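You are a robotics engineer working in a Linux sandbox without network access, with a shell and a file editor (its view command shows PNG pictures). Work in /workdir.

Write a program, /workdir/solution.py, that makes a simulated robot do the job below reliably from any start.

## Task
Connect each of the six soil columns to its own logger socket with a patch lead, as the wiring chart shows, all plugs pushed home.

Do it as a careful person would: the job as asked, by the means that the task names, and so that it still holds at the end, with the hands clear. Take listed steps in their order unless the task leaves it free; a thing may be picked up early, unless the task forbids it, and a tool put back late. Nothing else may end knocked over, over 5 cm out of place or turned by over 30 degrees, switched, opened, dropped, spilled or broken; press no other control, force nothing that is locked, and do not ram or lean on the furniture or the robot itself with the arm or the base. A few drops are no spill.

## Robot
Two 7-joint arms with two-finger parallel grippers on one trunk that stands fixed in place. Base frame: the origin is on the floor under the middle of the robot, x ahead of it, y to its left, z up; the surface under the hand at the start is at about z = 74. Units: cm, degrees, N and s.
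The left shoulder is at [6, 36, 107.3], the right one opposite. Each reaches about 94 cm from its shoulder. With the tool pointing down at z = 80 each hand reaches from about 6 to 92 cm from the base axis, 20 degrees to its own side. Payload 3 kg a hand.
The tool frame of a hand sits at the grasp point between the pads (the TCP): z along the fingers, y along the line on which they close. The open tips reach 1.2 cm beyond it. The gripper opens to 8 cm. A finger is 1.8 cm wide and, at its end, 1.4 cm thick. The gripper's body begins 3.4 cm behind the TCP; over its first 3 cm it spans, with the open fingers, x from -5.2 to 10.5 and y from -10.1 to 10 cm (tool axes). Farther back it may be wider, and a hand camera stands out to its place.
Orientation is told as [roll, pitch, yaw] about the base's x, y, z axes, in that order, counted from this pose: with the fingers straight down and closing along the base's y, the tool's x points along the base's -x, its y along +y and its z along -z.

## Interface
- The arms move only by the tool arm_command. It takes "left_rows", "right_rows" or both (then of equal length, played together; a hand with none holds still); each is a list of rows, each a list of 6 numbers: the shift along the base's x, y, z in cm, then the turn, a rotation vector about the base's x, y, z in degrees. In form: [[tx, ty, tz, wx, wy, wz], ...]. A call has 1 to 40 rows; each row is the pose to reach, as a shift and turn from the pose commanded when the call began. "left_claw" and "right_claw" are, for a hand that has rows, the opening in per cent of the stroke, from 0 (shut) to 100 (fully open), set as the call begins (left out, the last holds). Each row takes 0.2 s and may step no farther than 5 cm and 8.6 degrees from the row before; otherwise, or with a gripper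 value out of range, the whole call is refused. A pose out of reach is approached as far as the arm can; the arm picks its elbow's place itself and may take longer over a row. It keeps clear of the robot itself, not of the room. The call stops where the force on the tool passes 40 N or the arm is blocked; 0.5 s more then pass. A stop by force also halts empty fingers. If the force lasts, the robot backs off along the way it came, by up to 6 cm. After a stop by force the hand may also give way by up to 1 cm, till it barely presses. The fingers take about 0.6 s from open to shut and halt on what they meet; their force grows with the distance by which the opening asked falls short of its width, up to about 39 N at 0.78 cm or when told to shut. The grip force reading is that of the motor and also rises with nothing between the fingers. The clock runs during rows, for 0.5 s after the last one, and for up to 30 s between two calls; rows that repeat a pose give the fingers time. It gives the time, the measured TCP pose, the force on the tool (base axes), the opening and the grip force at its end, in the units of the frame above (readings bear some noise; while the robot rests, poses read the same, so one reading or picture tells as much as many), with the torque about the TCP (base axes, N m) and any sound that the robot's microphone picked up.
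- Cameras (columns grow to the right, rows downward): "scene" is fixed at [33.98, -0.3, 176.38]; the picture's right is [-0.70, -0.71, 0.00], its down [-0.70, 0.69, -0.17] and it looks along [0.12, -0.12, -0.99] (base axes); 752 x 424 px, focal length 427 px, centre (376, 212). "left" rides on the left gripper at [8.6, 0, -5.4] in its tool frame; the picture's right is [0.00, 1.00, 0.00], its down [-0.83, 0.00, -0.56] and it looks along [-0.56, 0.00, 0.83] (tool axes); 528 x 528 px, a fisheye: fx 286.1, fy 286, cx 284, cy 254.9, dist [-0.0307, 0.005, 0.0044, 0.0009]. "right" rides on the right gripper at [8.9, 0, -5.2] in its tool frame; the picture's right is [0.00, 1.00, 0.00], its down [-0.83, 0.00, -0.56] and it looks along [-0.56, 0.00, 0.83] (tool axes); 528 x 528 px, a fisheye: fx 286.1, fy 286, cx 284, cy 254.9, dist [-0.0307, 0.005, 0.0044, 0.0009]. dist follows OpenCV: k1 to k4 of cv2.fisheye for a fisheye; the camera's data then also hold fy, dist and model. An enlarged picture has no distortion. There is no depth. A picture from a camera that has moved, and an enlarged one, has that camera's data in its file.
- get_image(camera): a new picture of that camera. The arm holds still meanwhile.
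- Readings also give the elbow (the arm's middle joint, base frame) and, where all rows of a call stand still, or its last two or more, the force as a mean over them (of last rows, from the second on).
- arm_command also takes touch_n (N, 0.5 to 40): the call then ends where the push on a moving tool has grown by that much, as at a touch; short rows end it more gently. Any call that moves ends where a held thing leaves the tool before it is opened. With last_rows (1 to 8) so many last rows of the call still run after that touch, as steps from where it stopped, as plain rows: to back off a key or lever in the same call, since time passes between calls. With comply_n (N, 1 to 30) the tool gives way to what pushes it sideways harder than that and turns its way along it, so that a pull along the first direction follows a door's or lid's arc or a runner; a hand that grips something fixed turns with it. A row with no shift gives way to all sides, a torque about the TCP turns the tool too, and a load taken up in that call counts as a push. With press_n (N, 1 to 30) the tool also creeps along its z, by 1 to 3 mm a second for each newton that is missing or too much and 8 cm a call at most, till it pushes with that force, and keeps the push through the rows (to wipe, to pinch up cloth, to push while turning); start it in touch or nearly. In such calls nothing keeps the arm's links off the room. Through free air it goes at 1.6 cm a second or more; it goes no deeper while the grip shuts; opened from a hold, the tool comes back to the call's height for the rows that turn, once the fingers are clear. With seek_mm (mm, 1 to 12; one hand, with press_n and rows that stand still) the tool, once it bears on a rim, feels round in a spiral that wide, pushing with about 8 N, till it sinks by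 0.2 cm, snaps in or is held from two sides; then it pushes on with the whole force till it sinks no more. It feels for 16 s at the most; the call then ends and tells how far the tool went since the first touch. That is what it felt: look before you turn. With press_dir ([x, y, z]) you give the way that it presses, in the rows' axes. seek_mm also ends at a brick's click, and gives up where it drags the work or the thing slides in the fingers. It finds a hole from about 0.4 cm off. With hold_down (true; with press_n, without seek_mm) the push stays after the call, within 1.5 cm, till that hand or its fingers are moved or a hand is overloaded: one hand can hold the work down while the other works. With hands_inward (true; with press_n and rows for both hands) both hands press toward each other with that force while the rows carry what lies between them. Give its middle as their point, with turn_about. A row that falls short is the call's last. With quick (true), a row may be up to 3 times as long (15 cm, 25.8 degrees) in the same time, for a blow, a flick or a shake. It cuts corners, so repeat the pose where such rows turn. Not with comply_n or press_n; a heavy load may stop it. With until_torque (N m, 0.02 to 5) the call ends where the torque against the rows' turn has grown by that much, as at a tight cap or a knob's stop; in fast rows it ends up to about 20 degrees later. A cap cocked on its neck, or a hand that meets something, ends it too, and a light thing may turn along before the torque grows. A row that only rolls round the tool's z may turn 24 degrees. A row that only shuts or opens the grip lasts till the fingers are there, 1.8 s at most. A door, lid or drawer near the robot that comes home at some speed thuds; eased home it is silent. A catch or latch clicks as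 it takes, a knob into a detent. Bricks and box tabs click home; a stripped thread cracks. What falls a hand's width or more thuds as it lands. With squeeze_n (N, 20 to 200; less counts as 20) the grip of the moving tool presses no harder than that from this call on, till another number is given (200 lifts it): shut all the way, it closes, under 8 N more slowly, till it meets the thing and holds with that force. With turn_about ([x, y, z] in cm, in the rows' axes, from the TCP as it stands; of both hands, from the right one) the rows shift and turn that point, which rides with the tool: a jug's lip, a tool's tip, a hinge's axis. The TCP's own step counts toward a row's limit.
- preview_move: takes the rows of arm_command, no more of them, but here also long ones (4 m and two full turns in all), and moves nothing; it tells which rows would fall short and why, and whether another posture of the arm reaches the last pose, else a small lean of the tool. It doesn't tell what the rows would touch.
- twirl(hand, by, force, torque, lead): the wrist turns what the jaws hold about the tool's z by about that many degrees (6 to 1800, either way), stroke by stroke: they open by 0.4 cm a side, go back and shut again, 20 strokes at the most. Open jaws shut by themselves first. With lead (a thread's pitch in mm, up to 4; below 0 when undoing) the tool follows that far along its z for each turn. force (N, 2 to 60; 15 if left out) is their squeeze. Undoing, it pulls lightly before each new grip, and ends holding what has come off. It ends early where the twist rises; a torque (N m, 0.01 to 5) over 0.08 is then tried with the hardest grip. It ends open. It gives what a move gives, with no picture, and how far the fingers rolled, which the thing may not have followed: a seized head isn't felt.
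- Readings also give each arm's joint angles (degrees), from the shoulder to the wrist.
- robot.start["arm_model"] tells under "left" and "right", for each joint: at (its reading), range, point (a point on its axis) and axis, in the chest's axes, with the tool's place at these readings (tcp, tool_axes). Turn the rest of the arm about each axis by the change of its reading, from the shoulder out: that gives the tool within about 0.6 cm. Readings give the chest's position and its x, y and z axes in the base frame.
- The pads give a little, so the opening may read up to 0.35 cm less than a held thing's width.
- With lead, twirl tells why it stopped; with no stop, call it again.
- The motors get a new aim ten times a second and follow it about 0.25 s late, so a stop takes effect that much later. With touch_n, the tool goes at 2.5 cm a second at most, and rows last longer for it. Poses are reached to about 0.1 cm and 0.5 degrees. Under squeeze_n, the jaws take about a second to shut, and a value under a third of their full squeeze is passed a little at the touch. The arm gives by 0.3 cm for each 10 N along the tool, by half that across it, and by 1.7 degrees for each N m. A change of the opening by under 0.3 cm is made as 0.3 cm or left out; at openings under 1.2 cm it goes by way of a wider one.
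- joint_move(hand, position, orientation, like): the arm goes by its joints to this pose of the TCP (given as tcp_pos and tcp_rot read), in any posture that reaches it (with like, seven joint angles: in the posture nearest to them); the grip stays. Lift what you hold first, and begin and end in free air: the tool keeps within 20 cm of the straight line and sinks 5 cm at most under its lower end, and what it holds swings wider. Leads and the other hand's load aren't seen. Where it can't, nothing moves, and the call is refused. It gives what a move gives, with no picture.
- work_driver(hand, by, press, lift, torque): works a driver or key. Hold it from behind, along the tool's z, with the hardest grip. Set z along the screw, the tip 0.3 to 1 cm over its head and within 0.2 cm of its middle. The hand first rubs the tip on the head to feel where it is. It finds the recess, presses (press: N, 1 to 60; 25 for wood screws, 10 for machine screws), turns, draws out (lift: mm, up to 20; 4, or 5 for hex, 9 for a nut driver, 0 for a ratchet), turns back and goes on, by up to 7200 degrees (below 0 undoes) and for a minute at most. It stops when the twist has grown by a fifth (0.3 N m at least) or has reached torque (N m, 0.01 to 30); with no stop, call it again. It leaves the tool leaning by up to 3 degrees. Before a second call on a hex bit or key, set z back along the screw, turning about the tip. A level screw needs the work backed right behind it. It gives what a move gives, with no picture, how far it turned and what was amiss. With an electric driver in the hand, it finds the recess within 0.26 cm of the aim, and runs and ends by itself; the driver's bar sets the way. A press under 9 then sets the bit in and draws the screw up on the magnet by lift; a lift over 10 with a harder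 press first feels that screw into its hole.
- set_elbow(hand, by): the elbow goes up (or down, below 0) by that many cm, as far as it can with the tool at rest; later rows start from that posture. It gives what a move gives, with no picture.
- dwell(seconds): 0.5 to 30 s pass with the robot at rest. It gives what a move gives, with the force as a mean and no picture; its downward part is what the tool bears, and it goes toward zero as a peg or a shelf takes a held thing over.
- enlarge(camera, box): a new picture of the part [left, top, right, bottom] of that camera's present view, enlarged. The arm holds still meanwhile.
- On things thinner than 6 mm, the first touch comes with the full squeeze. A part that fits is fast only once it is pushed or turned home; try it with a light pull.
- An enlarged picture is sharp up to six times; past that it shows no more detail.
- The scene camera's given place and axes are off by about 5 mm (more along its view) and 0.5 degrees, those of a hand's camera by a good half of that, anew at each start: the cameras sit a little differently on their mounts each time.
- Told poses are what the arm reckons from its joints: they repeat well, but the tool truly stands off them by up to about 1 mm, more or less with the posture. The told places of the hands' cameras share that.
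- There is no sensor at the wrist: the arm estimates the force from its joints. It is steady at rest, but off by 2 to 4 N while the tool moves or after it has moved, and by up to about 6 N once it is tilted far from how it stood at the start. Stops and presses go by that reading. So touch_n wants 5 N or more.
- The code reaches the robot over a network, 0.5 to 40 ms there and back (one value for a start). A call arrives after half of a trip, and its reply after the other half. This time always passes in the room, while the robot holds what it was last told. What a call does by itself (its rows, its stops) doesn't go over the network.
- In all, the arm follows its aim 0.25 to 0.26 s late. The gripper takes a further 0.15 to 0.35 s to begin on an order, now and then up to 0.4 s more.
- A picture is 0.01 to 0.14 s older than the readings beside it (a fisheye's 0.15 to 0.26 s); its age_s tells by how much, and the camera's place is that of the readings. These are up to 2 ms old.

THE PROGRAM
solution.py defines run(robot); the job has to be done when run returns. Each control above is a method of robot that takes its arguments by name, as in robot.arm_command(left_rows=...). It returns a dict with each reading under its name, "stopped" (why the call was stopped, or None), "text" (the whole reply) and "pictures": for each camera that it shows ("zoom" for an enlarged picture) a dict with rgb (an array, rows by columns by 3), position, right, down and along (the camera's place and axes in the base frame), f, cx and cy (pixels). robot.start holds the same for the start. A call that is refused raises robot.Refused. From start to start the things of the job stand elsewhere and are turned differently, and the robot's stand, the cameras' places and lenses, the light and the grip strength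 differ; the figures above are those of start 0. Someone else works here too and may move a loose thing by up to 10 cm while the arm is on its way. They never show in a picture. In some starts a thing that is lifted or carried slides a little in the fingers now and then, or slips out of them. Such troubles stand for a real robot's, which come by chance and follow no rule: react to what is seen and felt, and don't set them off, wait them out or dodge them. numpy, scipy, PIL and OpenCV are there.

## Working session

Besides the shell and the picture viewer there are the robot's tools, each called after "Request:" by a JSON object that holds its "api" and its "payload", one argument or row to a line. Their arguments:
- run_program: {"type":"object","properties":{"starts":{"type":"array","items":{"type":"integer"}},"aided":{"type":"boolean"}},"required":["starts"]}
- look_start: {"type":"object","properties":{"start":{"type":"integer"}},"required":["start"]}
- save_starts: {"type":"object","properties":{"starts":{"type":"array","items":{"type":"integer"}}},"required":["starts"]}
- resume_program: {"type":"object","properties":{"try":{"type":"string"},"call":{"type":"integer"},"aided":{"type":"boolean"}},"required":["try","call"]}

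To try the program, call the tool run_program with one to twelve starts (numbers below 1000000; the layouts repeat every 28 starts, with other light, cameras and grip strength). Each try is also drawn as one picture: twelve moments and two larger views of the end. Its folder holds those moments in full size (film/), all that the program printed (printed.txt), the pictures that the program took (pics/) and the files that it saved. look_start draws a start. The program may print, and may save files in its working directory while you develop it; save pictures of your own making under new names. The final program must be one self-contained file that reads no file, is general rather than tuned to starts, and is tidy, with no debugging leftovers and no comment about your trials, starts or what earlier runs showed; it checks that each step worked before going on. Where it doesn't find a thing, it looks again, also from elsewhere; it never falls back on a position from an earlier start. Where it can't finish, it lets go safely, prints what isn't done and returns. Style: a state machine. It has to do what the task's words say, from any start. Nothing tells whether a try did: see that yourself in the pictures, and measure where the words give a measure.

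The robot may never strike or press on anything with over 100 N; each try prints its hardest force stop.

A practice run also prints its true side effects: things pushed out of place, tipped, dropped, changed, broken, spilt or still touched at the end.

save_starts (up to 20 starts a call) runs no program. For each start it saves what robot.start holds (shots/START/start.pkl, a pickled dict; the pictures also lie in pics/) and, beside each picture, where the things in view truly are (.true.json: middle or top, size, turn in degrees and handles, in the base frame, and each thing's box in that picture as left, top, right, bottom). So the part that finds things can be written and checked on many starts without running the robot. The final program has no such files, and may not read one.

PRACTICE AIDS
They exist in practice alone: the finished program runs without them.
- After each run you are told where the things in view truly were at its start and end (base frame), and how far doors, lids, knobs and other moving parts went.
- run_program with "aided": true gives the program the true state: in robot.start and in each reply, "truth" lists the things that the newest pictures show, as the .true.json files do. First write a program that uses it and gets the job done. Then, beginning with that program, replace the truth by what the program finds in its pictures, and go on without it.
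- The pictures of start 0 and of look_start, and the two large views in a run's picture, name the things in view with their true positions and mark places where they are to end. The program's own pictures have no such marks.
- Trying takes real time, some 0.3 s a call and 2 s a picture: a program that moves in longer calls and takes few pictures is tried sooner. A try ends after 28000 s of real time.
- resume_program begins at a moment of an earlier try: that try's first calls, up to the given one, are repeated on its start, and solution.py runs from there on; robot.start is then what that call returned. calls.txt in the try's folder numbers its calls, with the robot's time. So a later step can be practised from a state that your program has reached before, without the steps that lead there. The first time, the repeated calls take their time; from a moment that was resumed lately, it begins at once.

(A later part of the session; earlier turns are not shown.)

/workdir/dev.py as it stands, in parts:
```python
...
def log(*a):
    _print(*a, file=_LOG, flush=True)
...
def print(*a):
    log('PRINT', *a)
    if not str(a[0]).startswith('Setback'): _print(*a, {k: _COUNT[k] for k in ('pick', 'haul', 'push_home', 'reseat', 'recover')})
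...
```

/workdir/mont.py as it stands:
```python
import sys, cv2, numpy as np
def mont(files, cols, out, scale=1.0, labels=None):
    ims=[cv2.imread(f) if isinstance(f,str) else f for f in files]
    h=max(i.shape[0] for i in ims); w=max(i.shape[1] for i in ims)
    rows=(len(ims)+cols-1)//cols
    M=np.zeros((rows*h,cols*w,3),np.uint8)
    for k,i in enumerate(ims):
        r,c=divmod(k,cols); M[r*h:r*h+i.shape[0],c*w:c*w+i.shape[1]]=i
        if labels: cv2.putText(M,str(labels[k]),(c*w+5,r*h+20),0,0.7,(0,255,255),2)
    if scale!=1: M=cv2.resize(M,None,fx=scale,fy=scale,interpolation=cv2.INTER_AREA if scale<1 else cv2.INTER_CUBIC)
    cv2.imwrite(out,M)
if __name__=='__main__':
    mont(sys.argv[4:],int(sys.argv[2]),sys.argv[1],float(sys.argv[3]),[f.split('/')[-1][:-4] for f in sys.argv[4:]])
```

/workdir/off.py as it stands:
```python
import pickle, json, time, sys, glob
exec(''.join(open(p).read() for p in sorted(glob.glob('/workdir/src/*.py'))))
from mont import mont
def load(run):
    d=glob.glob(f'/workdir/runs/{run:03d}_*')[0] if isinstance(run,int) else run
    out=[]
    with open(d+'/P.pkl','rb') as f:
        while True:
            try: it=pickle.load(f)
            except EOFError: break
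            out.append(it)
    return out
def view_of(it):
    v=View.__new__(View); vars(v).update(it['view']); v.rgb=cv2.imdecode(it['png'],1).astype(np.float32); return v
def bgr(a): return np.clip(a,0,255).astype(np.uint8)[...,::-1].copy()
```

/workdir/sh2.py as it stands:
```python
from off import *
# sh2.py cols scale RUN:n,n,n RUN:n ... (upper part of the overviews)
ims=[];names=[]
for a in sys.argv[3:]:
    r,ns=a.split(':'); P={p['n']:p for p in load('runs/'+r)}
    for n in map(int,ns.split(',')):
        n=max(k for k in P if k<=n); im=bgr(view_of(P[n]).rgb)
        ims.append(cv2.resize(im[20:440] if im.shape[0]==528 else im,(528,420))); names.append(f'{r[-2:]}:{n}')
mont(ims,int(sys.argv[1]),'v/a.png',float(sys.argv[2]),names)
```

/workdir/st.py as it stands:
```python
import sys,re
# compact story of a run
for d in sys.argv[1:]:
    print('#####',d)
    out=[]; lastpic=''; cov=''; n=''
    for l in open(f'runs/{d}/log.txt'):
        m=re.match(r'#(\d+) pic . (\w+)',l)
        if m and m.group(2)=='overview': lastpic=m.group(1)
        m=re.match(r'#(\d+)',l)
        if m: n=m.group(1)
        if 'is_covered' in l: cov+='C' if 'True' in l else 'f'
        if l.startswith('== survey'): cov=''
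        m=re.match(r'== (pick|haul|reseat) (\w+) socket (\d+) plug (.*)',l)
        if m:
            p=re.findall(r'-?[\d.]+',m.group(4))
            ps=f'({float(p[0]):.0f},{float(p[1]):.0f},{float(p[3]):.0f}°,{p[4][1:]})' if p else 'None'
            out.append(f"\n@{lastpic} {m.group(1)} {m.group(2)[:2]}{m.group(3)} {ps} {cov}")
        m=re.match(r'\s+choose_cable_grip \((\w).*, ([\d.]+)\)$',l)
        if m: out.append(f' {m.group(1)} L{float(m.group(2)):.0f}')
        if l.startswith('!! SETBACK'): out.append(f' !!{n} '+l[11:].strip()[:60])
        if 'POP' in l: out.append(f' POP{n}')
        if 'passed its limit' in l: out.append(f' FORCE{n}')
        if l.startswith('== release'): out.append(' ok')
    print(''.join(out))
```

View /workdir/v/a.png

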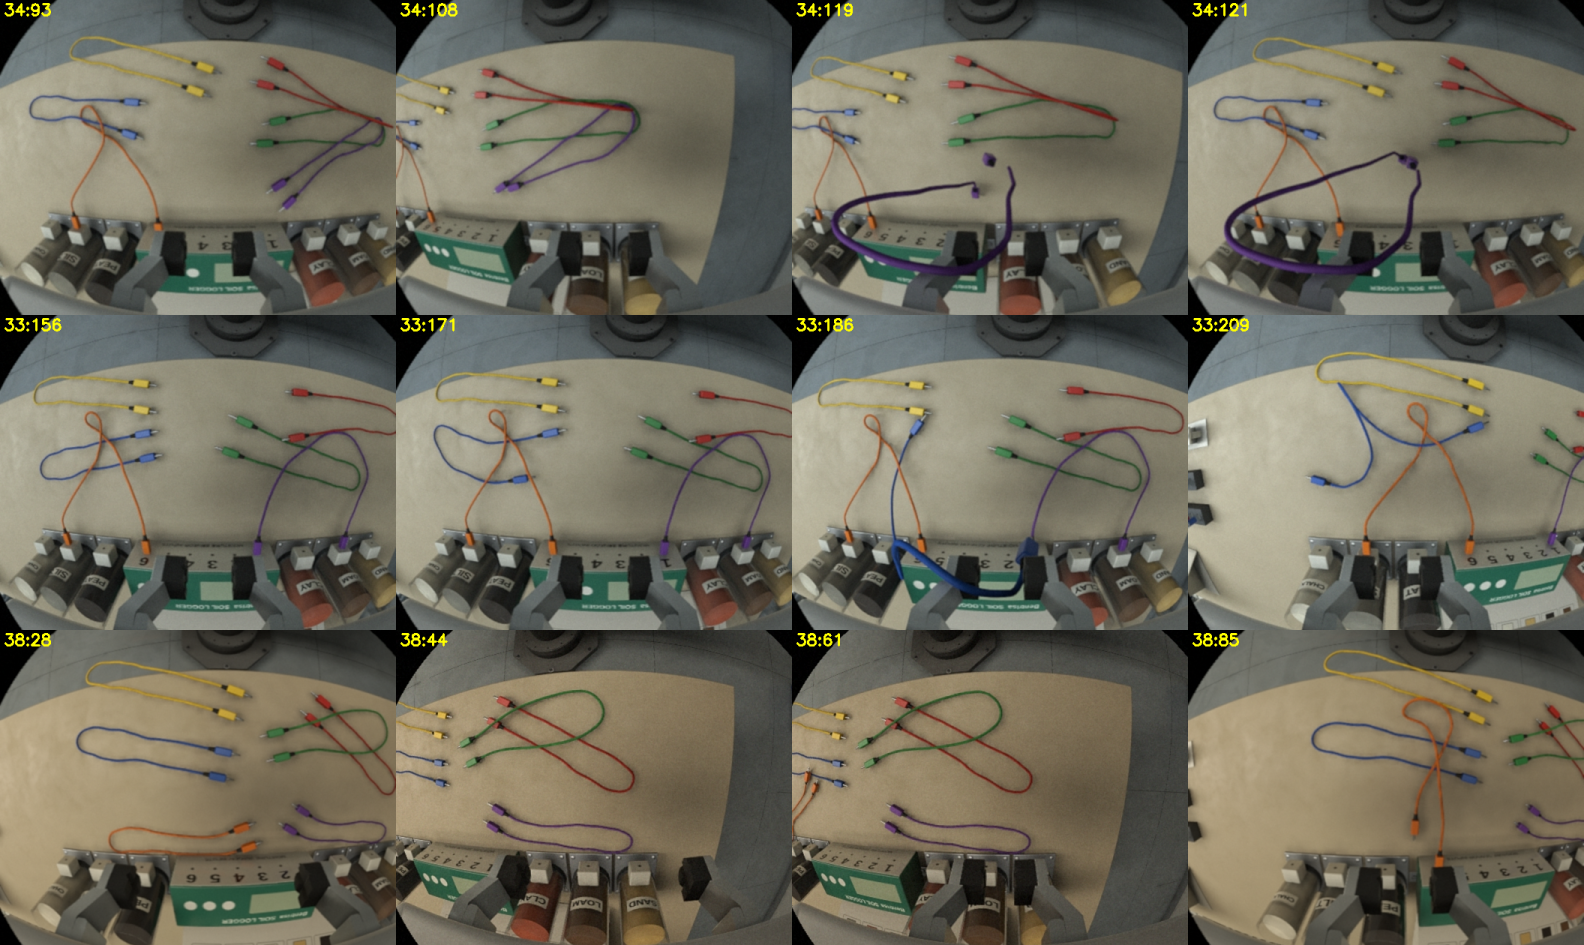

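```bash
cd /workdir && grep -n "pic\|FORCE\|limit" runs/015_start41/log.txt | awk -F: '$1>0' | sed -n '/#379 /,/#412/p' | cut -c1-220 | head -12; awk '/^#391 /,/^#400 /' runs/015_start41/log.txt | cut -c1-180;  awk '/^#347 /,/^#358 /' runs/015_start36/log.txt | cut -c1-180; python3 - <<'E'
from off import *
P={p['n']:p for p in load('runs/015_start34')}
k=min(P); a=bgr(view_of(P[k]).rgb); b=bgr(view_of(P[119]).rgb)[300:480,160:400]; 
P={p['n']:p for p in load('runs/015_start33')}
c=bgr(view_of(P[186]).rgb)[300:480,160:400]; d=bgr(view_of(P[28]).rgb)[300:480,60:500]
im=np.zeros((1000,1500,3),np.uint8)
im[:540,:720]=cv2.resize(b,None,fx=3,fy=3); im[:540,740:1460]=cv2.resize(c,None,fx=3,fy=3); im[550:1000,:1100]=cv2.resize(d,None,fx=2.5,fy=2.5)
cv2.imwrite('v/a.png',im)
E
```

```text
596:#379 pic r overview<survey
599:#381 pic r shortfall<inspect<survey
601:#383 pic r shortfall<inspect<survey
603:#385 pic r shortfall<inspect<survey
612:#389 pic l close_map<haul
622:#398 t1132 l retire<overview<survey n10   -> [51.64  1.21 95.7 ] y-10.2 t-10.0 F [ 6.1  0.9 -8.2] gap 2.31 stopped in row 7 (left hand): the force on the tool passed its limit a   
628:#400 t1136 l retire<overview<survey n6   -> [53.87 -0.38 97.52] y-0.9 t-14.3 F [  5.4   0.6 -10.7] gap 2.28 stopped in row 5 (left hand): the force on the tool passed its limit a   
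634:#402 t1139 l retire<overview<survey n3   -> [53.79 -0.37 97.68] y-1.0 t-14.0 F [  6.1   1.2 -11.6] gap 2.31 stopped in row 3 (left hand): the force on the tool passed its limit a   
640:#404 t1142 l retire<overview<survey n3   -> [53.86 -0.28 97.64] y-0.7 t-14.6 F [  5.    1.4 -10.9] gap 2.31 stopped in row 3 (left hand): the force on the tool passed its limit a   
646:#406 t1146 l retire<overview<survey n3   -> [53.76 -0.27 97.67] y-0.9 t-14.3 F [  7.8   1.2 -11.1] gap 2.31 stopped in row 3 (left hand): the force on the tool passed its limit a   
652:#408 t1149 l retire<overview<survey n3   -> [53.81 -0.29 97.66] y-0.8 t-14.6 F [  5.6   0.6 -12.1] gap 2.31 stopped in row 3 (left hand): the force on the tool passed its limit a   
658:#410 t1152 l retire<overview<survey n3   -> [53.78 -0.31 97.7 ] y-0.9 t-14.7 F [  7.    1.8 -11.8] gap 2.31 stopped in row 3 (left hand): the force on the tool passed its limit a   
#391 t1102 l grasp<haul n9 {'touch_n': 7.0}  -> [39.38 -0.41 75.27] y-171.3 t-0.2 F [0.  1.8 0.6] gap 1.39 stopped in row 9 (left hand): the force on the tool changed by as much   
#392 t1104 l set_gap<grasp<haul n6  gap>0.0 -> [39.38 -0.41 75.27] y-171.3 t-0.2 F [0.1 1.9 0.7] gap 0.31    
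#393 t1113 l haul n20 {'touch_n': 10.0}  -> [53.72 -0.87 87.87] y-37.3 t-0.0 F [0.1 0.7 0.8] gap 0.31    
#394 t1114 l haul n3 {'touch_n': 10.0}  -> [54.43 -0.93 88.33] y-30.5 t0.1 F [-0.6  0.5  0.5] gap 0.31    
#395 t1122 l haul n6 {'touch_n': 10.0}  -> [45.5   4.27 76.19] y-30.0 t0.1 F [-0.5  0.   1.7] gap 0.31    
#396 t1124 l set_gap<let_go<haul n6  gap>2.3 -> [45.5   4.27 76.19] y-30.0 t0.1 F [-0.7  0.1  1.7] gap 2.28    
#397 t1129 l let_go<haul n5 {'touch_n': 10.0}  -> [45.59  4.23 85.93] y-30.1 t0.1 F [-1.1  0.6 -0.6] gap 2.31    
== survey yellow socket 9 plug None
#398 t1132 l retire<overview<survey n10   -> [51.64  1.21 95.7 ] y-10.2 t-10.0 F [ 6.1  0.9 -8.2] gap 2.31 stopped in row 7 (left hand): the force on the tool passed its limit a   
!! SETBACK something holds the left hand back
PRINT Setback: something holds the left hand back
== recover yellow socket 9 plug None
#399 t1134 l slacken<recover n3 {'touch_n': 10.0}  -> [53.87  2.07 95.83] y-9.9 t-9.9 F [-1.6 -1.2 -0.9] gap 2.28    
== survey yellow socket 9 plug None
#400 t1136 l retire<overview<survey n6   -> [53.87 -0.38 97.52] y-0.9 t-14.3 F [  5.4   0.6 -10.7] gap 2.28 stopped in row 5 (left hand): the force on the tool passed its limit a  
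#347 t1012 l set_gap<grasp<haul n6  gap>0.0 -> [47.1   4.92 75.3 ] y-166.7 t-0.4 F [-0.5 -0.9  0.2] gap 0.27    
#348 t1021 l haul n23 {'touch_n': 10.0}  -> [61.41  2.76 86.24] y-30.5 t-0.0 F [ 0.3  0.5 -0.9] gap 0.27    
#349 t1028 l haul n6 {'touch_n': 10.0}  -> [54.21  7.06 76.19] y-30.1 t0.2 F [ 0.7 -1.5  0. ] gap 0.27    
#350 t1029 l set_gap<let_go<haul n6  gap>2.3 -> [54.21  7.06 76.19] y-30.1 t0.2 F [ 0.6 -1.6  0. ] gap 2.28    
#351 t1034 l let_go<haul n5 {'touch_n': 10.0}  -> [54.21  6.94 85.95] y-30.1 t-0.0 F [ 1.1 -0.2 -1.1] gap 2.28    
== survey yellow socket 9 plug None
#352 t1037 l retire<overview<survey n10   -> [63.11  3.17 99.3 ] y-0.7 t-14.6 F [  8.5   1.1 -17.5] gap 2.28    
#353 straighten l [43, 33, -19, 83, 17, 79, 19] -> [24, 32, 5, 83, 4, 78, 27]
#354 pic l overview<survey
   loose_plugs (([75.74, -4.66, 74.6], 171.00, 0.43))
#355 t1041 l retire<park<use n18   -> [60.73  8.23 99.41] y-1.5 t-12.5 F [ 5.5  0.  -8.4] gap 2.26 stopped in row 4 (left hand): the force on the tool passed its limit a   
!! SETBACK something holds the left hand back
PRINT Setback: something holds the left hand back
== recover yellow socket 9 plug None
#356 t1043 l slacken<recover n3 {'touch_n': 10.0}  -> [63.85  8.11 99.42] y-0.9 t-13.2 F [-1.5 -0.3  0. ] gap 2.26    
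== survey yellow socket 9 plug None
#357 t1045 l retire<overview<survey n6   -> [ 62.9    2.77 100.06] y-0.1 t-14.9 F [ 0.8 -0.5 -0.9] gap 2.26    
#358 pic l overview<survey
```

View /workdir/v/a.png

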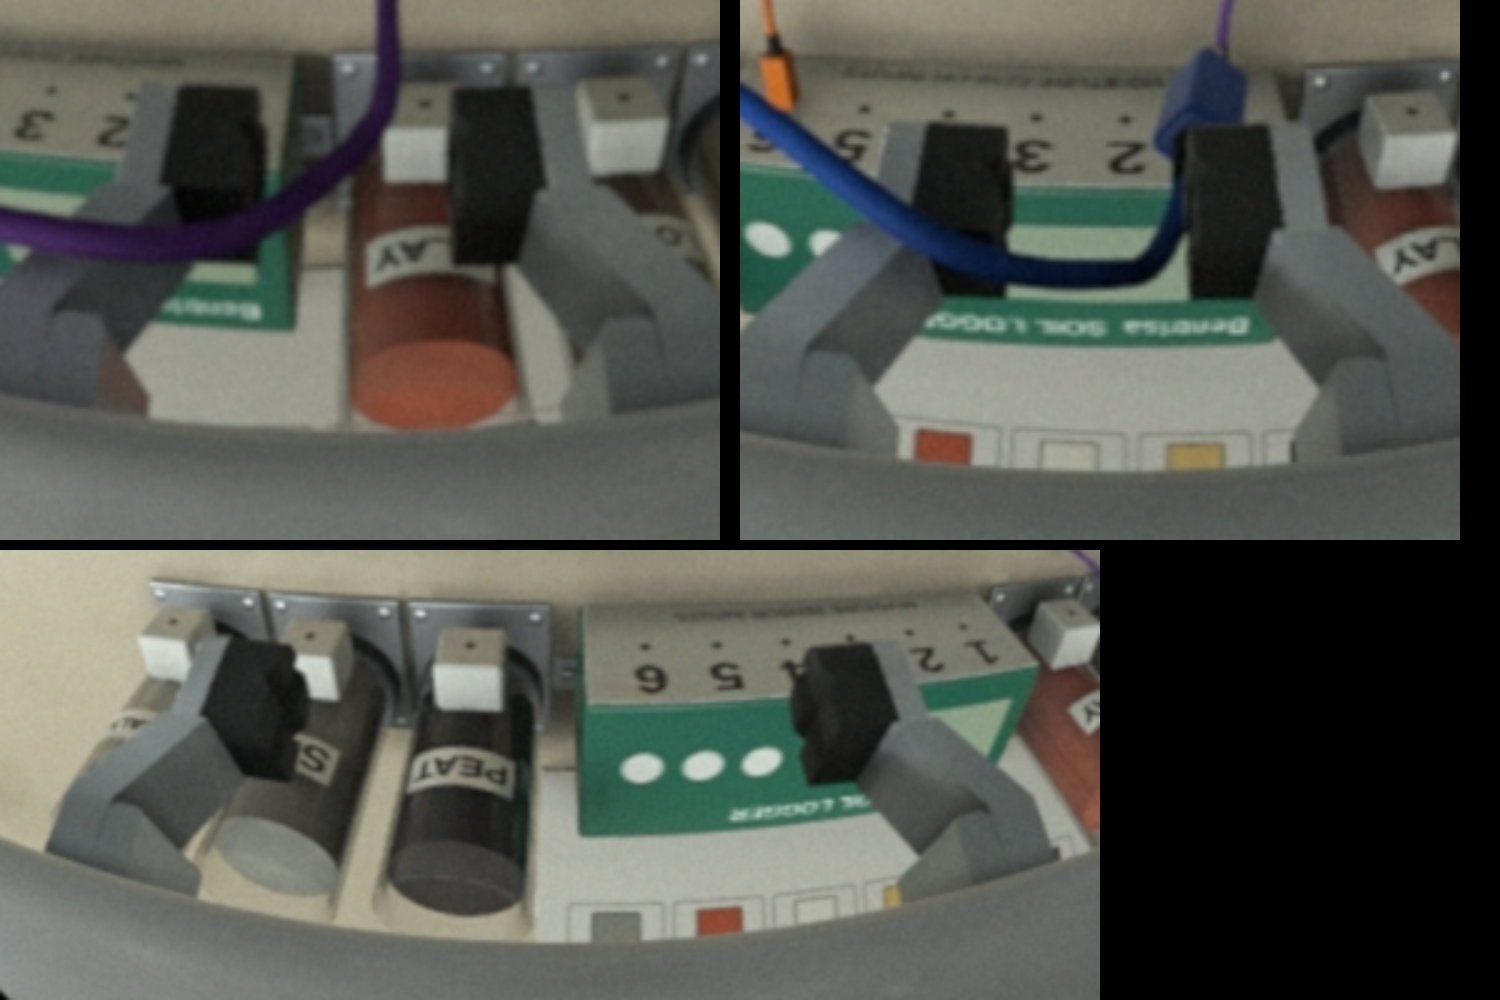

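```bash
cd /workdir && cat > lay.py <<'E'
import re,sys,numpy as np
for d in sys.argv[1:]:
    plan=None; done=False
    for l in open(f'runs/{d}/log.txt'):
        f=lambda s:[float(x) for x in re.findall(r'-?\d+\.?\d*',s)]
        if l.startswith('== haul'): head=l.split()[2][:2]; src=f(l.split('plug')[1]); plan=None; done=False
        if 'choose_cable_grip' in l: g=f(l); L=g[-1]
        if 'choose_laying' in l: plan=f(l)
        if l.startswith('!!'): plan=None
        if l.startswith('== survey') and plan: done=True
        if done and plan and 'loose_plugs' in l:
            p=np.array(f(l)).reshape(-1,5)
            s,e=np.array(plan[:3]),np.array(plan[5:8]); yaw=np.degrees(np.arctan2(*(s-e)[1::-1]))
            if len(p) and src:
                h=np.array([np.cos(np.radians(yaw)),np.sin(np.radians(yaw))]); n=np.array([-h[1],h[0]])
                p=p[np.argsort(np.linalg.norm(p[:,:2]-s[:2],axis=1))][:2]
                print(d[-2:],head,f'L{L:3.0f} turn{plan[3]-g[3]:5.0f} moved{np.linalg.norm(e[:2]-g[:2]):3.0f} yaw{yaw:5.0f}',' | '.join(f'along{(q[:2]-s[:2])@h:5.1f} side{(q[:2]-s[:2])@n:5.1f} dyaw{(q[3]-yaw+180)%360-180:4.0f}' for q in p[:(2 if L>20 else 1)]))
            plan=None
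E
python3 lay.py 014_start0 014_start1 015_start3{0,1,2,3,4,5,6,7,8,9} 015_start4{0,1} | sort -k4,4n -t' ' | awk '{print}' | sort -t L -k2,2n
```

```text
31 or L  4 turn  -31 moved  6 yaw   45 along  2.3 side -2.5 dyaw -11
31 pu L  4 turn   -0 moved  3 yaw  -45 along  2.2 side  0.6 dyaw -10
31 pu L  4 turn   16 moved  6 yaw  -45 along  1.4 side -0.3 dyaw -10
32 or L  4 turn  -24 moved  1 yaw   45 along  0.6 side -0.0 dyaw  -3
32 or L  4 turn  -32 moved  1 yaw   30 along  0.9 side  1.2 dyaw  28
32 pu L  4 turn   24 moved 16 yaw  -60 along  0.3 side  0.4 dyaw   8
32 re L  4 turn   -8 moved  6 yaw    0 along -5.9 side-12.1 dyaw 107
33 ye L  4 turn   -1 moved  3 yaw   15 along  0.8 side  0.1 dyaw -12
33 ye L  4 turn  -11 moved 17 yaw   75 along  1.4 side -1.6 dyaw -50
34 re L  4 turn   90 moved  4 yaw  -60 along  1.1 side -0.7 dyaw -10
35 gr L  4 turn   11 moved  5 yaw  -90 along  0.2 side  1.5 dyaw  18
35 pu L  4 turn   -6 moved  6 yaw  -45 along -0.3 side  0.0 dyaw  -5
35 pu L  4 turn   11 moved 14 yaw  -60 along  0.4 side  3.0 dyaw  78
36 bl L  4 turn  -15 moved  5 yaw   90 along  0.8 side -1.6 dyaw -18
37 gr L  4 turn -108 moved  3 yaw    0 along  4.2 side  1.2 dyaw-145
37 or L  4 turn   -2 moved  0 yaw   30 along -0.1 side -0.1 dyaw  -7
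37 or L  4 turn  -15 moved  6 yaw   30 along  0.1 side  0.0 dyaw  -1
38 bl L  4 turn   -5 moved  5 yaw   75 along  0.0 side -2.0 dyaw -30
39 re L  4 turn   -6 moved  3 yaw   15 along -0.2 side -0.7 dyaw   9
40 bl L  4 turn   -7 moved  5 yaw   90 along  0.4 side -0.2 dyaw   1
40 or L  4 turn   -3 moved  0 yaw   45 along  0.4 side -0.3 dyaw  -2
40 or L  4 turn   -4 moved  1 yaw   45 along  0.3 side  0.1 dyaw   1
t0 gr L  4 turn   -6 moved  4 yaw  -90 along -0.8 side -2.2 dyaw -39
31 pu L  5 turn   11 moved  5 yaw  -30 along  1.3 side  0.5 dyaw -11
34 or L  5 turn   -5 moved  3 yaw   60 along -0.1 side -0.2 dyaw   4
34 pu L  5 turn   -5 moved  4 yaw  -45 along  2.0 side -0.9 dyaw -25
35 or L  5 turn  -32 moved  6 yaw   30 along  3.7 side -1.9 dyaw -13
37 or L  5 turn  -28 moved  6 yaw   30 along  1.0 side -1.0 dyaw -21
38 re L  5 turn -136 moved  2 yaw   30 along -3.1 side  3.8 dyaw  46
40 or L  5 turn   11 moved  4 yaw   90 along  1.8 side -1.2 dyaw -14
40 or L  5 turn  -23 moved  2 yaw   30 along  1.0 side -2.2 dyaw   6
t1 gr L  5 turn   -0 moved  4 yaw  -75 along  1.0 side  0.3 dyaw -15
33 bl L  6 turn   -9 moved  7 yaw   90 along  0.2 side -0.8 dyaw  -0
33 ye L  6 turn   -6 moved  9 yaw    0 along -0.6 side  0.3 dyaw -12
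34 pu L  6 turn   13 moved  6 yaw  -45 along  2.8 side -2.4 dyaw  -9
37 or L  6 turn   14 moved  6 yaw   90 along -0.2 side -1.9 dyaw -16
39 pu L  6 turn   -1 moved  8 yaw  -45 along  0.8 side  4.7 dyaw  25
40 or L  6 turn   -8 moved  5 yaw   45 along  0.4 side -3.3 dyaw   7
31 pu L  7 turn   -4 moved  2 yaw  -60 along  0.2 side -0.5 dyaw -23
31 pu L  7 turn   10 moved  3 yaw  -45 along  1.2 side  0.9 dyaw  -9
33 pu L  7 turn   -4 moved  7 yaw  -45 along  0.6 side -1.0 dyaw   2
36 or L  7 turn   -5 moved  5 yaw   90 along  0.4 side -0.6 dyaw  18
37 or L  7 turn    8 moved  6 yaw    0 along  5.0 side -1.7 dyaw 157
37 or L  7 turn   -6 moved  1 yaw   30 along  0.0 side  0.0 dyaw  -3
40 or L  7 turn  -38 moved  7 yaw   45 along  2.1 side -4.1 dyaw   8
31 pu L  8 turn    8 moved  2 yaw  -45 along  5.7 side -4.9 dyaw -13
31 pu L  8 turn   33 moved  6 yaw  -45 along  2.9 side  4.2 dyaw   1
38 re L  8 turn  -56 moved  2 yaw   30 along -0.8 side  2.6 dyaw   8
39 pu L  8 turn    2 moved 12 yaw  -75 along  2.1 side -2.2 dyaw   9
40 or L  8 turn  -20 moved  1 yaw   45 along  0.6 side  0.9 dyaw   3
t1 pu L  8 turn   -3 moved 19 yaw  -75 along -0.2 side  2.7 dyaw   1
33 bl L  9 turn  -22 moved  5 yaw   75 along -1.4 side  7.1 dyaw  44
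34 pu L  9 turn   -0 moved  7 yaw  -60 along  4.3 side  9.3 dyaw-117
40 or L  9 turn   -2 moved  4 yaw   75 along  0.4 side -0.9 dyaw  10
31 pu L 10 turn   17 moved  3 yaw  -30 along -7.1 side -3.3 dyaw 119
31 pu L 10 turn   52 moved  4 yaw  -30 along  0.5 side  0.7 dyaw -24
37 gr L 10 turn   95 moved  5 yaw    0 along -0.8 side  3.4 dyaw  43
41 re L 10 turn   -9 moved  5 yaw   15 along  8.8 side  4.5 dyaw-153
33 bl L 11 turn  -46 moved  5 yaw  -90 along -1.2 side  2.6 dyaw -11
37 or L 11 turn   10 moved 13 yaw  -30 along -2.4 side  9.2 dyaw -85
41 pu L 11 turn -160 moved  5 yaw   60 along -0.4 side -3.6 dyaw -23
34 bl L 13 turn   -0 moved  9 yaw   75 along  0.4 side  4.4 dyaw   4
39 re L 14 turn   -8 moved  8 yaw   30 along -1.6 side -8.3 dyaw -12
32 re L 15 turn    1 moved  5 yaw   15 along -2.9 side -9.3 dyaw  -9
37 or L 15 turn   -7 moved  1 yaw   30 along  0.3 side  2.7 dyaw -11
37 gr L 17 turn   -2 moved  8 yaw    0 along -0.1 side -4.4 dyaw -25
38 bl L 17 turn  -51 moved  4 yaw   15 along  0.1 side  3.8 dyaw   1
41 pu L 18 turn    8 moved  4 yaw  -90 along -9.4 side -8.3 dyaw -45
40 or L 22 turn    9 moved  2 yaw   75 along  1.6 side -2.2 dyaw  -7 | along -0.8 side -5.3 dyaw -28
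t1 or L 25 turn    1 moved 16 yaw   90 along -0.1 side -2.7 dyaw  -8 | along -3.0 side -7.3 dyaw -36
32 bl L 26 turn    0 moved 15 yaw   90 along -2.7 side -1.1 dyaw  -1 | along -1.8 side -6.0 dyaw  -2
32 or L 26 turn   15 moved  4 yaw   90 along -5.9 side  2.2 dyaw -22 | along -0.6 side -6.3 dyaw -21
36 pu L 26 turn   10 moved 13 yaw  -90 along -0.5 side  0.8 dyaw   7 | along -1.6 side -6.0 dyaw  -6
41 or L 26 turn    9 moved 22 yaw   90 along -3.0 side  1.3 dyaw  -3 | along -0.7 side -5.0 dyaw  19
t0 pu L 26 turn   -6 moved 22 yaw  -90 along -1.1 side -3.1 dyaw  -1 | along -0.5 side  4.6 dyaw   7
30 or L 27 turn   -4 moved 14 yaw   90 along -0.3 side -2.7 dyaw   9 | along -3.3 side  5.5 dyaw  27
32 pu L 27 turn    5 moved 21 yaw  -90 along -1.2 side -1.3 dyaw   8 | along -2.0 side -4.4 dyaw  -0
33 or L 27 turn   -1 moved 15 yaw   90 along -2.4 side -0.9 dyaw  30 | along -3.3 side  5.8 dyaw   5
37 pu L 27 turn -173 moved 20 yaw   90 along -1.3 side -0.2 dyaw  -2 | along -2.6 side -5.1 dyaw -21
38 pu L 27 turn   36 moved 25 yaw  -60 along -0.5 side -0.2 dyaw -19 | along -2.7 side -5.3 dyaw -19
40 pu L 27 turn    2 moved 23 yaw  -90 along -2.1 side -0.3 dyaw   2 | along -0.5 side  5.4 dyaw  15
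41 pu L 27 turn   -2 moved 12 yaw  -90 along -3.8 side -2.6 dyaw  13 | along -1.9 side  4.3 dyaw   0
t0 or L 27 turn   -5 moved 24 yaw   90 along -1.8 side  2.8 dyaw   7 | along -0.3 side -3.7 dyaw  -3
30 pu L 28 turn   -1 moved 13 yaw  -90 along -0.1 side  1.9 dyaw  -7 | along -3.1 side -5.8 dyaw -25
32 or L 37 turn    7 moved 11 yaw   90 along-11.6 side -0.1 dyaw  -3 | along -7.9 side-10.1 dyaw -31
33 pu L 49 turn   -6 moved 18 yaw  -60 along -2.6 side 13.4 dyaw  21 | along-24.4 side  4.4 dyaw -27
35 pu L 51 turn  -30 moved 16 yaw  -90 along-11.9 side 16.4 dyaw  53 | along-22.2 side  2.2 dyaw-161
36 or L 68 turn    0 moved 18 yaw   90 along -2.0 side -4.3 dyaw  26 | along -3.4 side  4.2 dyaw  24
```

```bash
cd /workdir && python3 gf.py "closed to 0.0" 6 015_start3{0,1,2,3,4,5,6,7,8,9} 015_start4{0,1} && cp v/a.png v/b.png && python3 sh2.py 4 0.75 015_start33:346,367 015_start35:346,388 015_start32:358,383 015_start39:256,347
```

```text
(no output)
```

View /workdir/v/a.png

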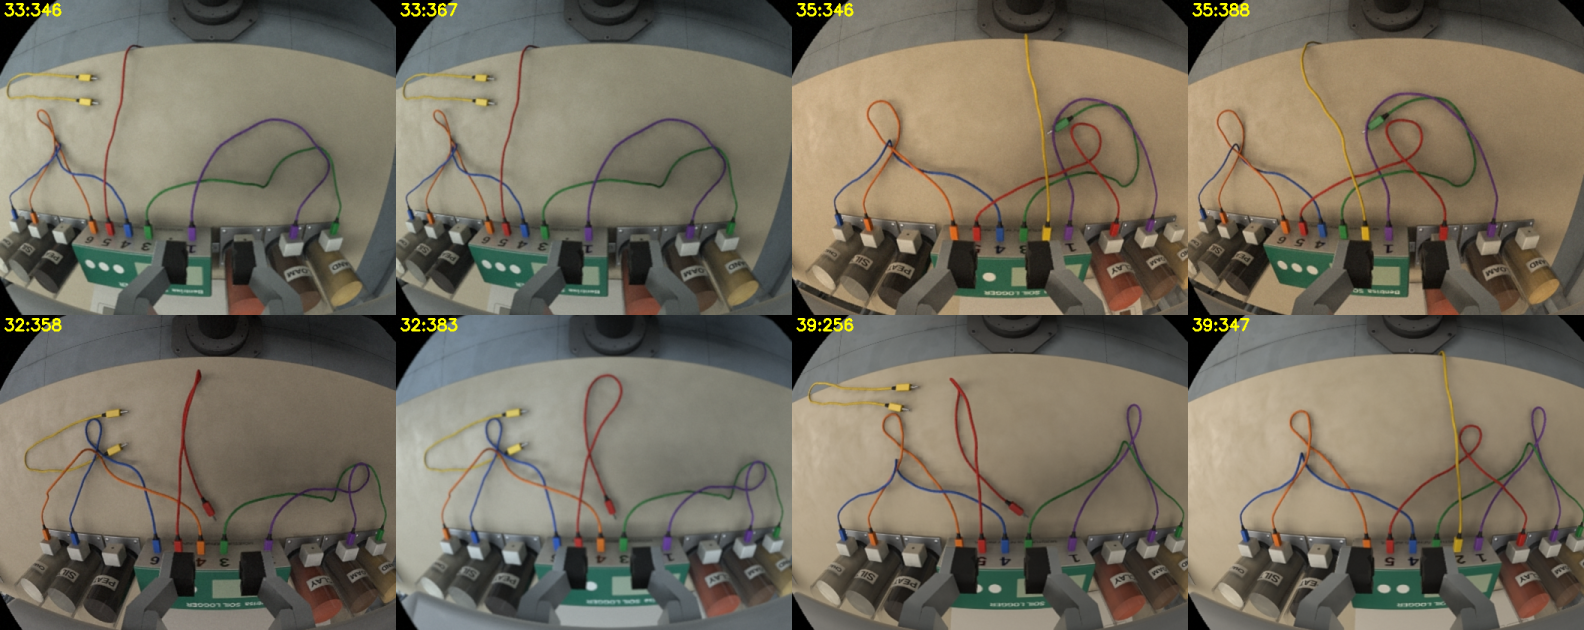

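```bash
cd /workdir && python3 st.py 014_start0 014_start1 | cut -c1-90
```

```text
##### 014_start0

@28 haul or10 (-4,-13,115°,.58) ff r L27
@39 pick or10 (-21,-4,87°,.80) ff ok
@57 pick or5 (-27,-6,95°,.63) f ok
@78 haul pu7 (-3,6,-90°,.62) ff l L26
@90 pick pu7 (-21,-4,-83°,.74) ff ok
@106 pick pu0 (-29,-3,-91°,.54) f ok
@130 pick bl11 (-20,-8,66°,.65) f ok
@151 haul bl3 None  r L4
@172 haul bl3 None  r L9
@189 haul bl3 (-18,-15,68°,.60) C r L4 !!195 the right hand did not get to [ 43.9 -20.2  8
@202 pick bl3 (-21,-5,87°,.63) f FORCE203 !!203 the blue plug is out of the right hand's r
@205 pick bl3 (-21,-5,85°,.67) f ok
@222 haul gr6 (-14,6,-83°,.74) ff r L4
@233 pick gr6 (-18,2,-83°,.83) ff ok
@250 pick gr2 (-20,11,-122°,.67) f ok
@267 pick re8 (-24,3,-99°,.71) ff ok
@283 pick re4 (-28,4,-97°,.58) f ok
@301 pick ye9 (-23,-16,58°,.79) ff ok
@318 pick ye1 (-27,-10,88°,.69) f ok
##### 014_start1

@27 haul or10 (-5,-14,90°,.58) ff r L25
@38 pick or10 (-14,-15,54°,.68) ff ok
@38 reseat or10 (-14,-15,54°,.68) ff FORCE58 ok
@38 reseat or10 (-14,-15,54°,.68) ff FORCE68 ok
@38 reseat or10 (-14,-15,54°,.68) ff FORCE78 ok
@84 pick or5 (-19,-14,101°,.76) f ok
@100 haul pu7 (-6,9,-68°,.60) ff l L8
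@113 pick pu7 (-14,11,-29°,.65) ff ok
@113 reseat pu7 (-14,11,-29°,.65) ff FORCE133 ok
@113 reseat pu7 (-14,11,-29°,.65) ff FORCE143 ok
@113 reseat pu7 (-14,11,-29°,.65) ff FORCE153 ok
@159 pick pu0 (-21,7,-98°,.82) f ok
@159 reseat pu0 (-21,7,-98°,.82) f FORCE179 ok
@159 reseat pu0 (-21,7,-98°,.82) f FORCE189 ok
@159 reseat pu0 (-21,7,-98°,.82) f FORCE199 ok
@206 pick bl11 (-16,-4,120°,.58) ff ok
@206 reseat bl11 (-16,-4,120°,.58) ff FORCE226 ok
@206 reseat bl11 (-16,-4,120°,.58) ff FORCE236 ok
@206 reseat bl11 (-16,-4,120°,.58) ff FORCE246 ok
@252 pick bl3 (-19,-5,118°,.69) f ok
@269 haul gr6 (-14,5,-74°,.72) ff r L5
@280 pick gr6 (-18,4,-90°,.76) fC ok
@280 reseat gr6 (-18,4,-90°,.76) fC FORCE302 ok
@280 reseat gr6 (-18,4,-90°,.76) fC FORCE311 ok
@318 pick gr2 (-20,4,-84°,.81) f ok
@318 reseat gr2 (-20,4,-84°,.81) f FORCE339 ok
@318 reseat gr2 (-20,4,-84°,.81) f FORCE349 ok
@318 reseat gr2 (-20,4,-84°,.81) f FORCE359 ok
@365 pick re8 (-25,13,-95°,.73) ff ok
@383 pick re4 (-29,11,-102°,.64) f ok
@403 pick ye9 (-23,-19,58°,.77) ff ok
@403 reseat ye9 (-23,-19,58°,.77) ff FORCE423 ok
@403 reseat ye9 (-23,-19,58°,.77) ff FORCE432 ok
@403 reseat ye9 (-23,-19,58°,.77) ff FORCE442 ok
@449 pick ye1 (-27,-11,94°,.66) f ok
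@449 reseat or5 (-27,-11,94°,.66) f FORCE498 ok
@449 reseat gr6 (-27,-11,94°,.66) f FORCE509 ok
@449 reseat or5 (-27,-11,94°,.66) f FORCE520 ok
@449 reseat or5 (-27,-11,94°,.66) f FORCE530 ok
@449 reseat re4 (-27,-11,94°,.66) f FORCE565 ok
@449 reseat bl3 (-27,-11,94°,.66) f FORCE575 ok
@449 reseat re4 (-27,-11,94°,.66) f FORCE585 ok
@449 reseat bl3 (-27,-11,94°,.66) f FORCE594 ok
@449 reseat re4 (-27,-11,94°,.66) f FORCE603 ok
@449 reseat bl3 (-27,-11,94°,.66) f FORCE613 ok
@449 reseat re8 (-27,-11,94°,.66) f FORCE647 ok
@449 reseat re8 (-27,-11,94°,.66) f FORCE657 ok
@449 reseat re8 (-27,-11,94°,.66) f FORCE667 ok
@449 reseat ye1 (-27,-11,94°,.66) f FORCE702 ok
```

```bash
cd /workdir && python3 sh2.py 4 0.75 014_start0:57,90,106,130,222,250,283,301 014_start1:84,159,206,252,269,318,383,449
```

```text
(no output)
```

View /workdir/v/a.png

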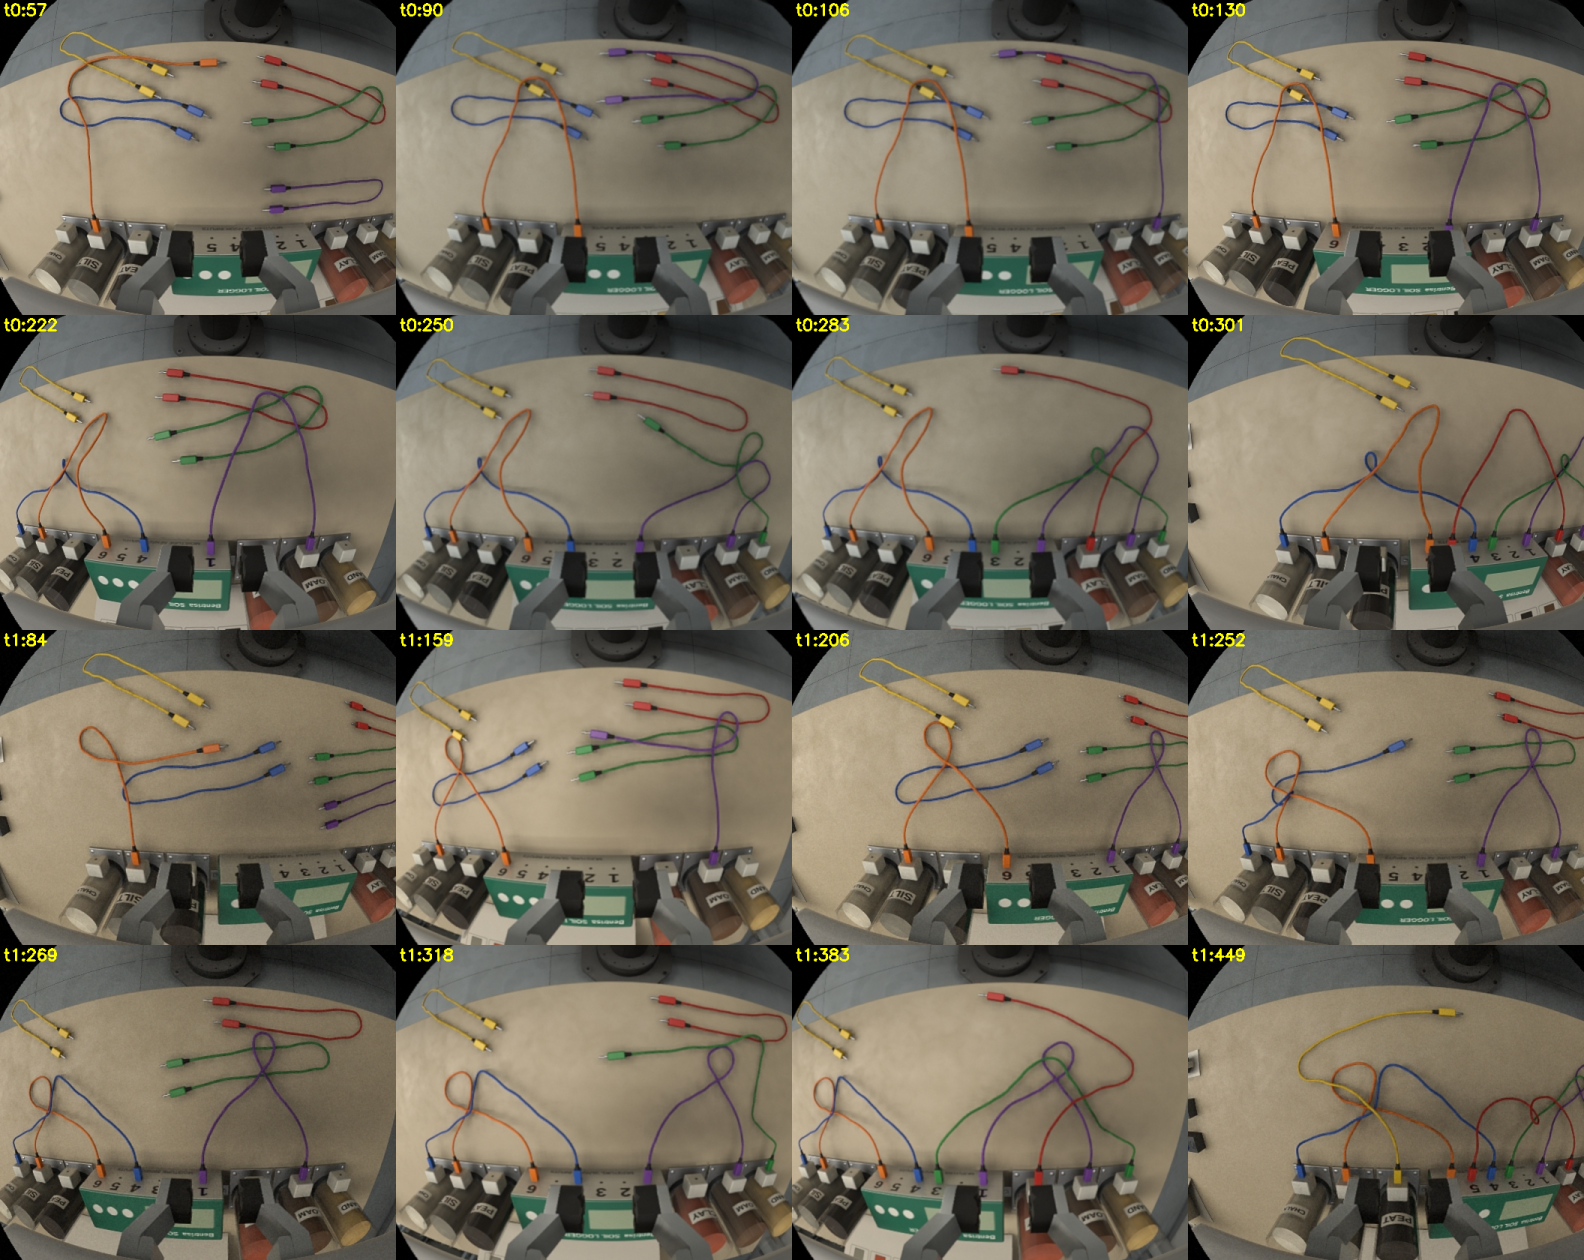

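```bash
cd /workdir && grep -n "pic . overview" runs/014_start0/log.txt | awk '{print $1}' | tr '\n' ' '; python3 sh2.py 4 0.75 014_start0:130,147,149,151,168,189,198,202
```

```text
32:#23 35:#26 38:#28 57:#39 87:#57 120:#78 140:#90 167:#106 198:#126 201:#128 204:#130 231:#147 234:#149 237:#151 261:#168 264:#170 267:#172 291:#189 314:#202 324:#205 351:#222 370:#233 398:#250 425:#267 452:#283 480:#301 508:#318 
```

View /workdir/v/a.png

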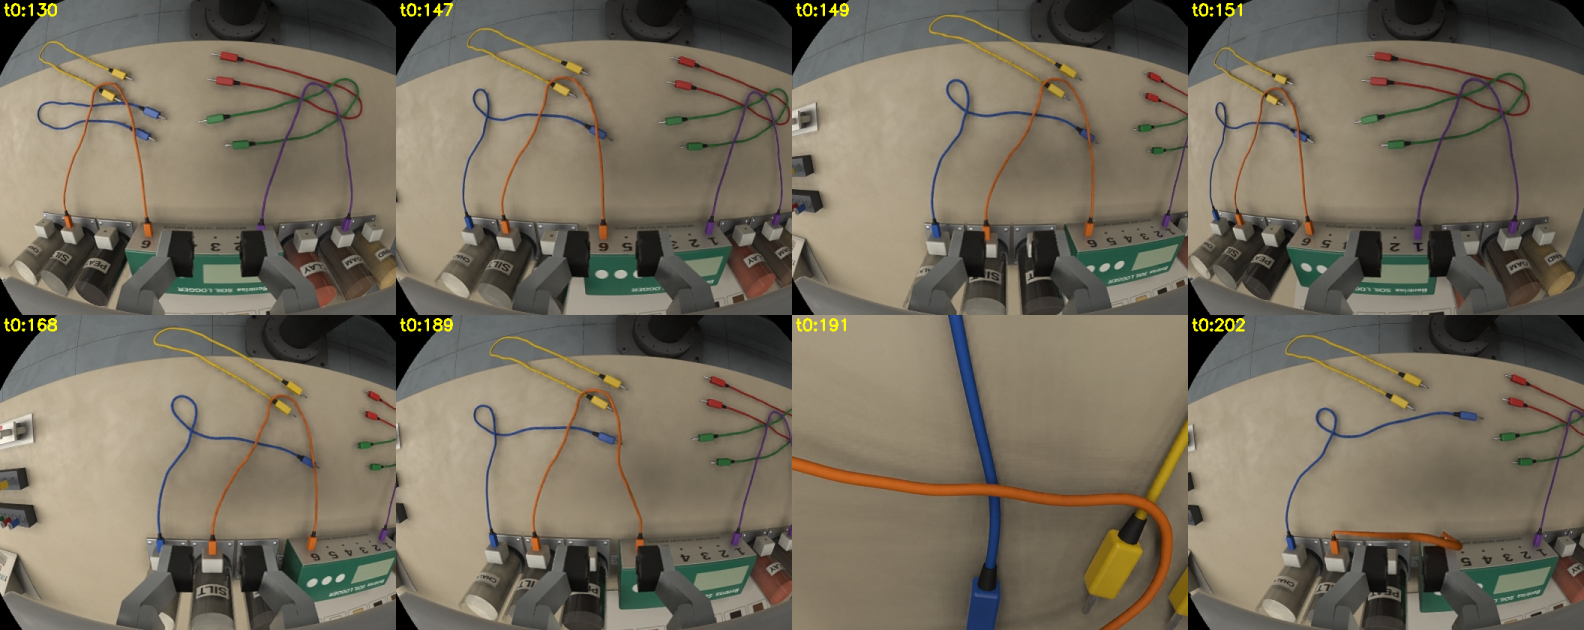

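```bash
cd /workdir && ls shots | tr '\n' ' '; python3 - <<'E'
import json,glob
j=json.load(open(glob.glob('shots/0/pics/*scene*.true.json')[0])) if glob.glob('shots/0/pics/*scene*.true.json') else None
print(json.dumps(j)[:900])
names={}
for f in glob.glob('shots/*/pics/*.true.json'):
    j=json.load(open(f)); 
    for t in (j if isinstance(j,list) else j.get('things',j)):
        names[t['name']]=names.get(t['name'],0)+1
print(names)
E
cat t8.py; cat t15.py | head -30
```

```text
0 1 10 11 12 13 14 15 16 17 18 19 2 20 21 22 23 24 25 26 27 28 29 3 4 5 6 7 8 9 {"time_s": 0.0, "things": [{"name": "red patch lead", "centre": [42.8, 5.7, 74.3], "corners": [[45.8, 16.1, 74.2], [43.0, 16.4, 74.2], [38.9, -6.2, 74.6], [42.8, -6.8, 74.6]], "top_z": 74.6, "box": [289, 235, 378, 305]}, {"name": "red jack plug", "centre": [38.5, -8.5, 74.6], "size": [1.2, 1.2, 5.0], "yaw": 82.0, "tilt": 90, "foot_top_z": [74.0, 75.2], "box": [378, 237, 395, 250]}, {"name": "red jack plug", "centre": [42.5, -9.1, 74.6], "size": [1.2, 1.2, 5.0], "yaw": -121.0, "tilt": 90, "foot_top_z": [74.0, 75.2], "box": [368, 223, 385, 237]}, {"name": "yellow patch lead", "centre": [34.9, -39.2, 73.4], "corners": [[42.7, -29.5, 74.6], [39.2, -27.5, 74.6], [28.8, -47.7, 70.9], [31.5, -49.3, 71.5]], "top_z": 74.6, "box": [437, 149, 525, 186]}, {"name": "yellow jack plug", "centre": [40.4, -25.5, 74.6], "size": [1.2, 1.2, 5.0], "yaw": -68.0, "tilt": 90, "foot_top_z": [74.0, 75.2], "box": 
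{'red patch lead': 90, 'red jack plug': 180, 'yellow patch lead': 90, 'yellow jack plug': 180, 'green patch lead': 90, 'green jack plug': 180, 'blue patch lead': 90, 'blue jack plug': 180, 'purple patch lead': 90, 'purple jack plug': 180, 'orange patch lead': 90}
import pickle, json, time, sys
exec(''.join(open(f'src/{n}.py').read() for n in ('a_base','b_rig','c_map')))
from mont import mont
ims=[]
idx=[int(a) for a in sys.argv[1:]]
for i in idx:
    s=pickle.load(open(f'shots/{i}/start.pkl','rb'))
    views=[View(s['pictures'][n]) for n in ('left','right')]
    rig=find_logger(views); rig=Rig(rig.origin+[0.25,0,0],0)
    P=grid(rig.point(0,0,0.4),-rig.inward,(-4,34),-rig.leftward,(-46,46),0.12)
    a=views[0].colours(P); b=views[1].colours(P)
    w=a.shape[1]//2
    im=np.hstack([a[:,:w]/bench_colour(views[0],rig),b[:,w:]/bench_colour(views[1],rig)])*150
    ims.append(np.clip(im,0,255).astype(np.uint8)[...,::-1].copy())
mont(ims,2,'v/maps.png',1.0,idx)
from off import *
def bench_of(p,cell=0.1):
    rig=Rig(*p['note']['rig']); v=view_of(p); white=bench_colour(v,rig); vv=rig.local(p['xyz'])[1]
    return BenchMap(v,rig,white,(-33.0,0.3),(max(vv-36,-52),min(vv+36,52)),cell)
def raw_plugs(b,colour):
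    out=[]; old=BenchMap.match_plug
    def mp(self,*a):
        r=old(self,*a); out.append(r); return r
    BenchMap.match_plug=mp; b.plugs(colour); BenchMap.match_plug=old
    return out
if __name__=='__main__':
    P={p['n']:p for p in load('runs/014_start0')}
    ims=[]
    for n in (126,147,149,151,168,170,172):
        b=bench_of(P[n]); print(n,[(np.round(b.rig.local(x.xyz)[:2],1).tolist(),round(x.yaw),round(x.score,2)) for x in raw_plugs(b,'blue')])
        im=bgr(b.view.colours(b.points)); m=im.copy(); m[b.leads['blue']]=(255,0,0); m[b.leads['orange']]=(0,128,255); m[b.dark]=0
        c=b.cell_of(b.rig.point(-16,-9,0.6)).astype(int); ims.append(np.vstack([x[c[1]-50:c[1]+50,c[0]-50:c[0]+50] for x in (im,m)]))
    mont(ims,7,'v/a.png',2.2)
    for run,n in (('runs/014_start0',26),('runs/014_start1',23),('runs/014_start1',26)):
        p={p['n']:p for p in load(run)}[n]; b=bench_of(p)
        for c in LEAD_HUES:
            pl=b.plugs(c)
            if len(pl)==2:
                sp=b.cable(c,pl)
                if sp:
                    L=lengths_along(sp,pl[0].xyz-2.3*heading(pl[0].yaw)); d=np.linalg.norm([s.xyz for s in sp]-(pl[1].xyz-2.3*heading(pl[1].yaw)),axis=1); print(c,round(L[d.argmin()]+d.min(),1))
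```

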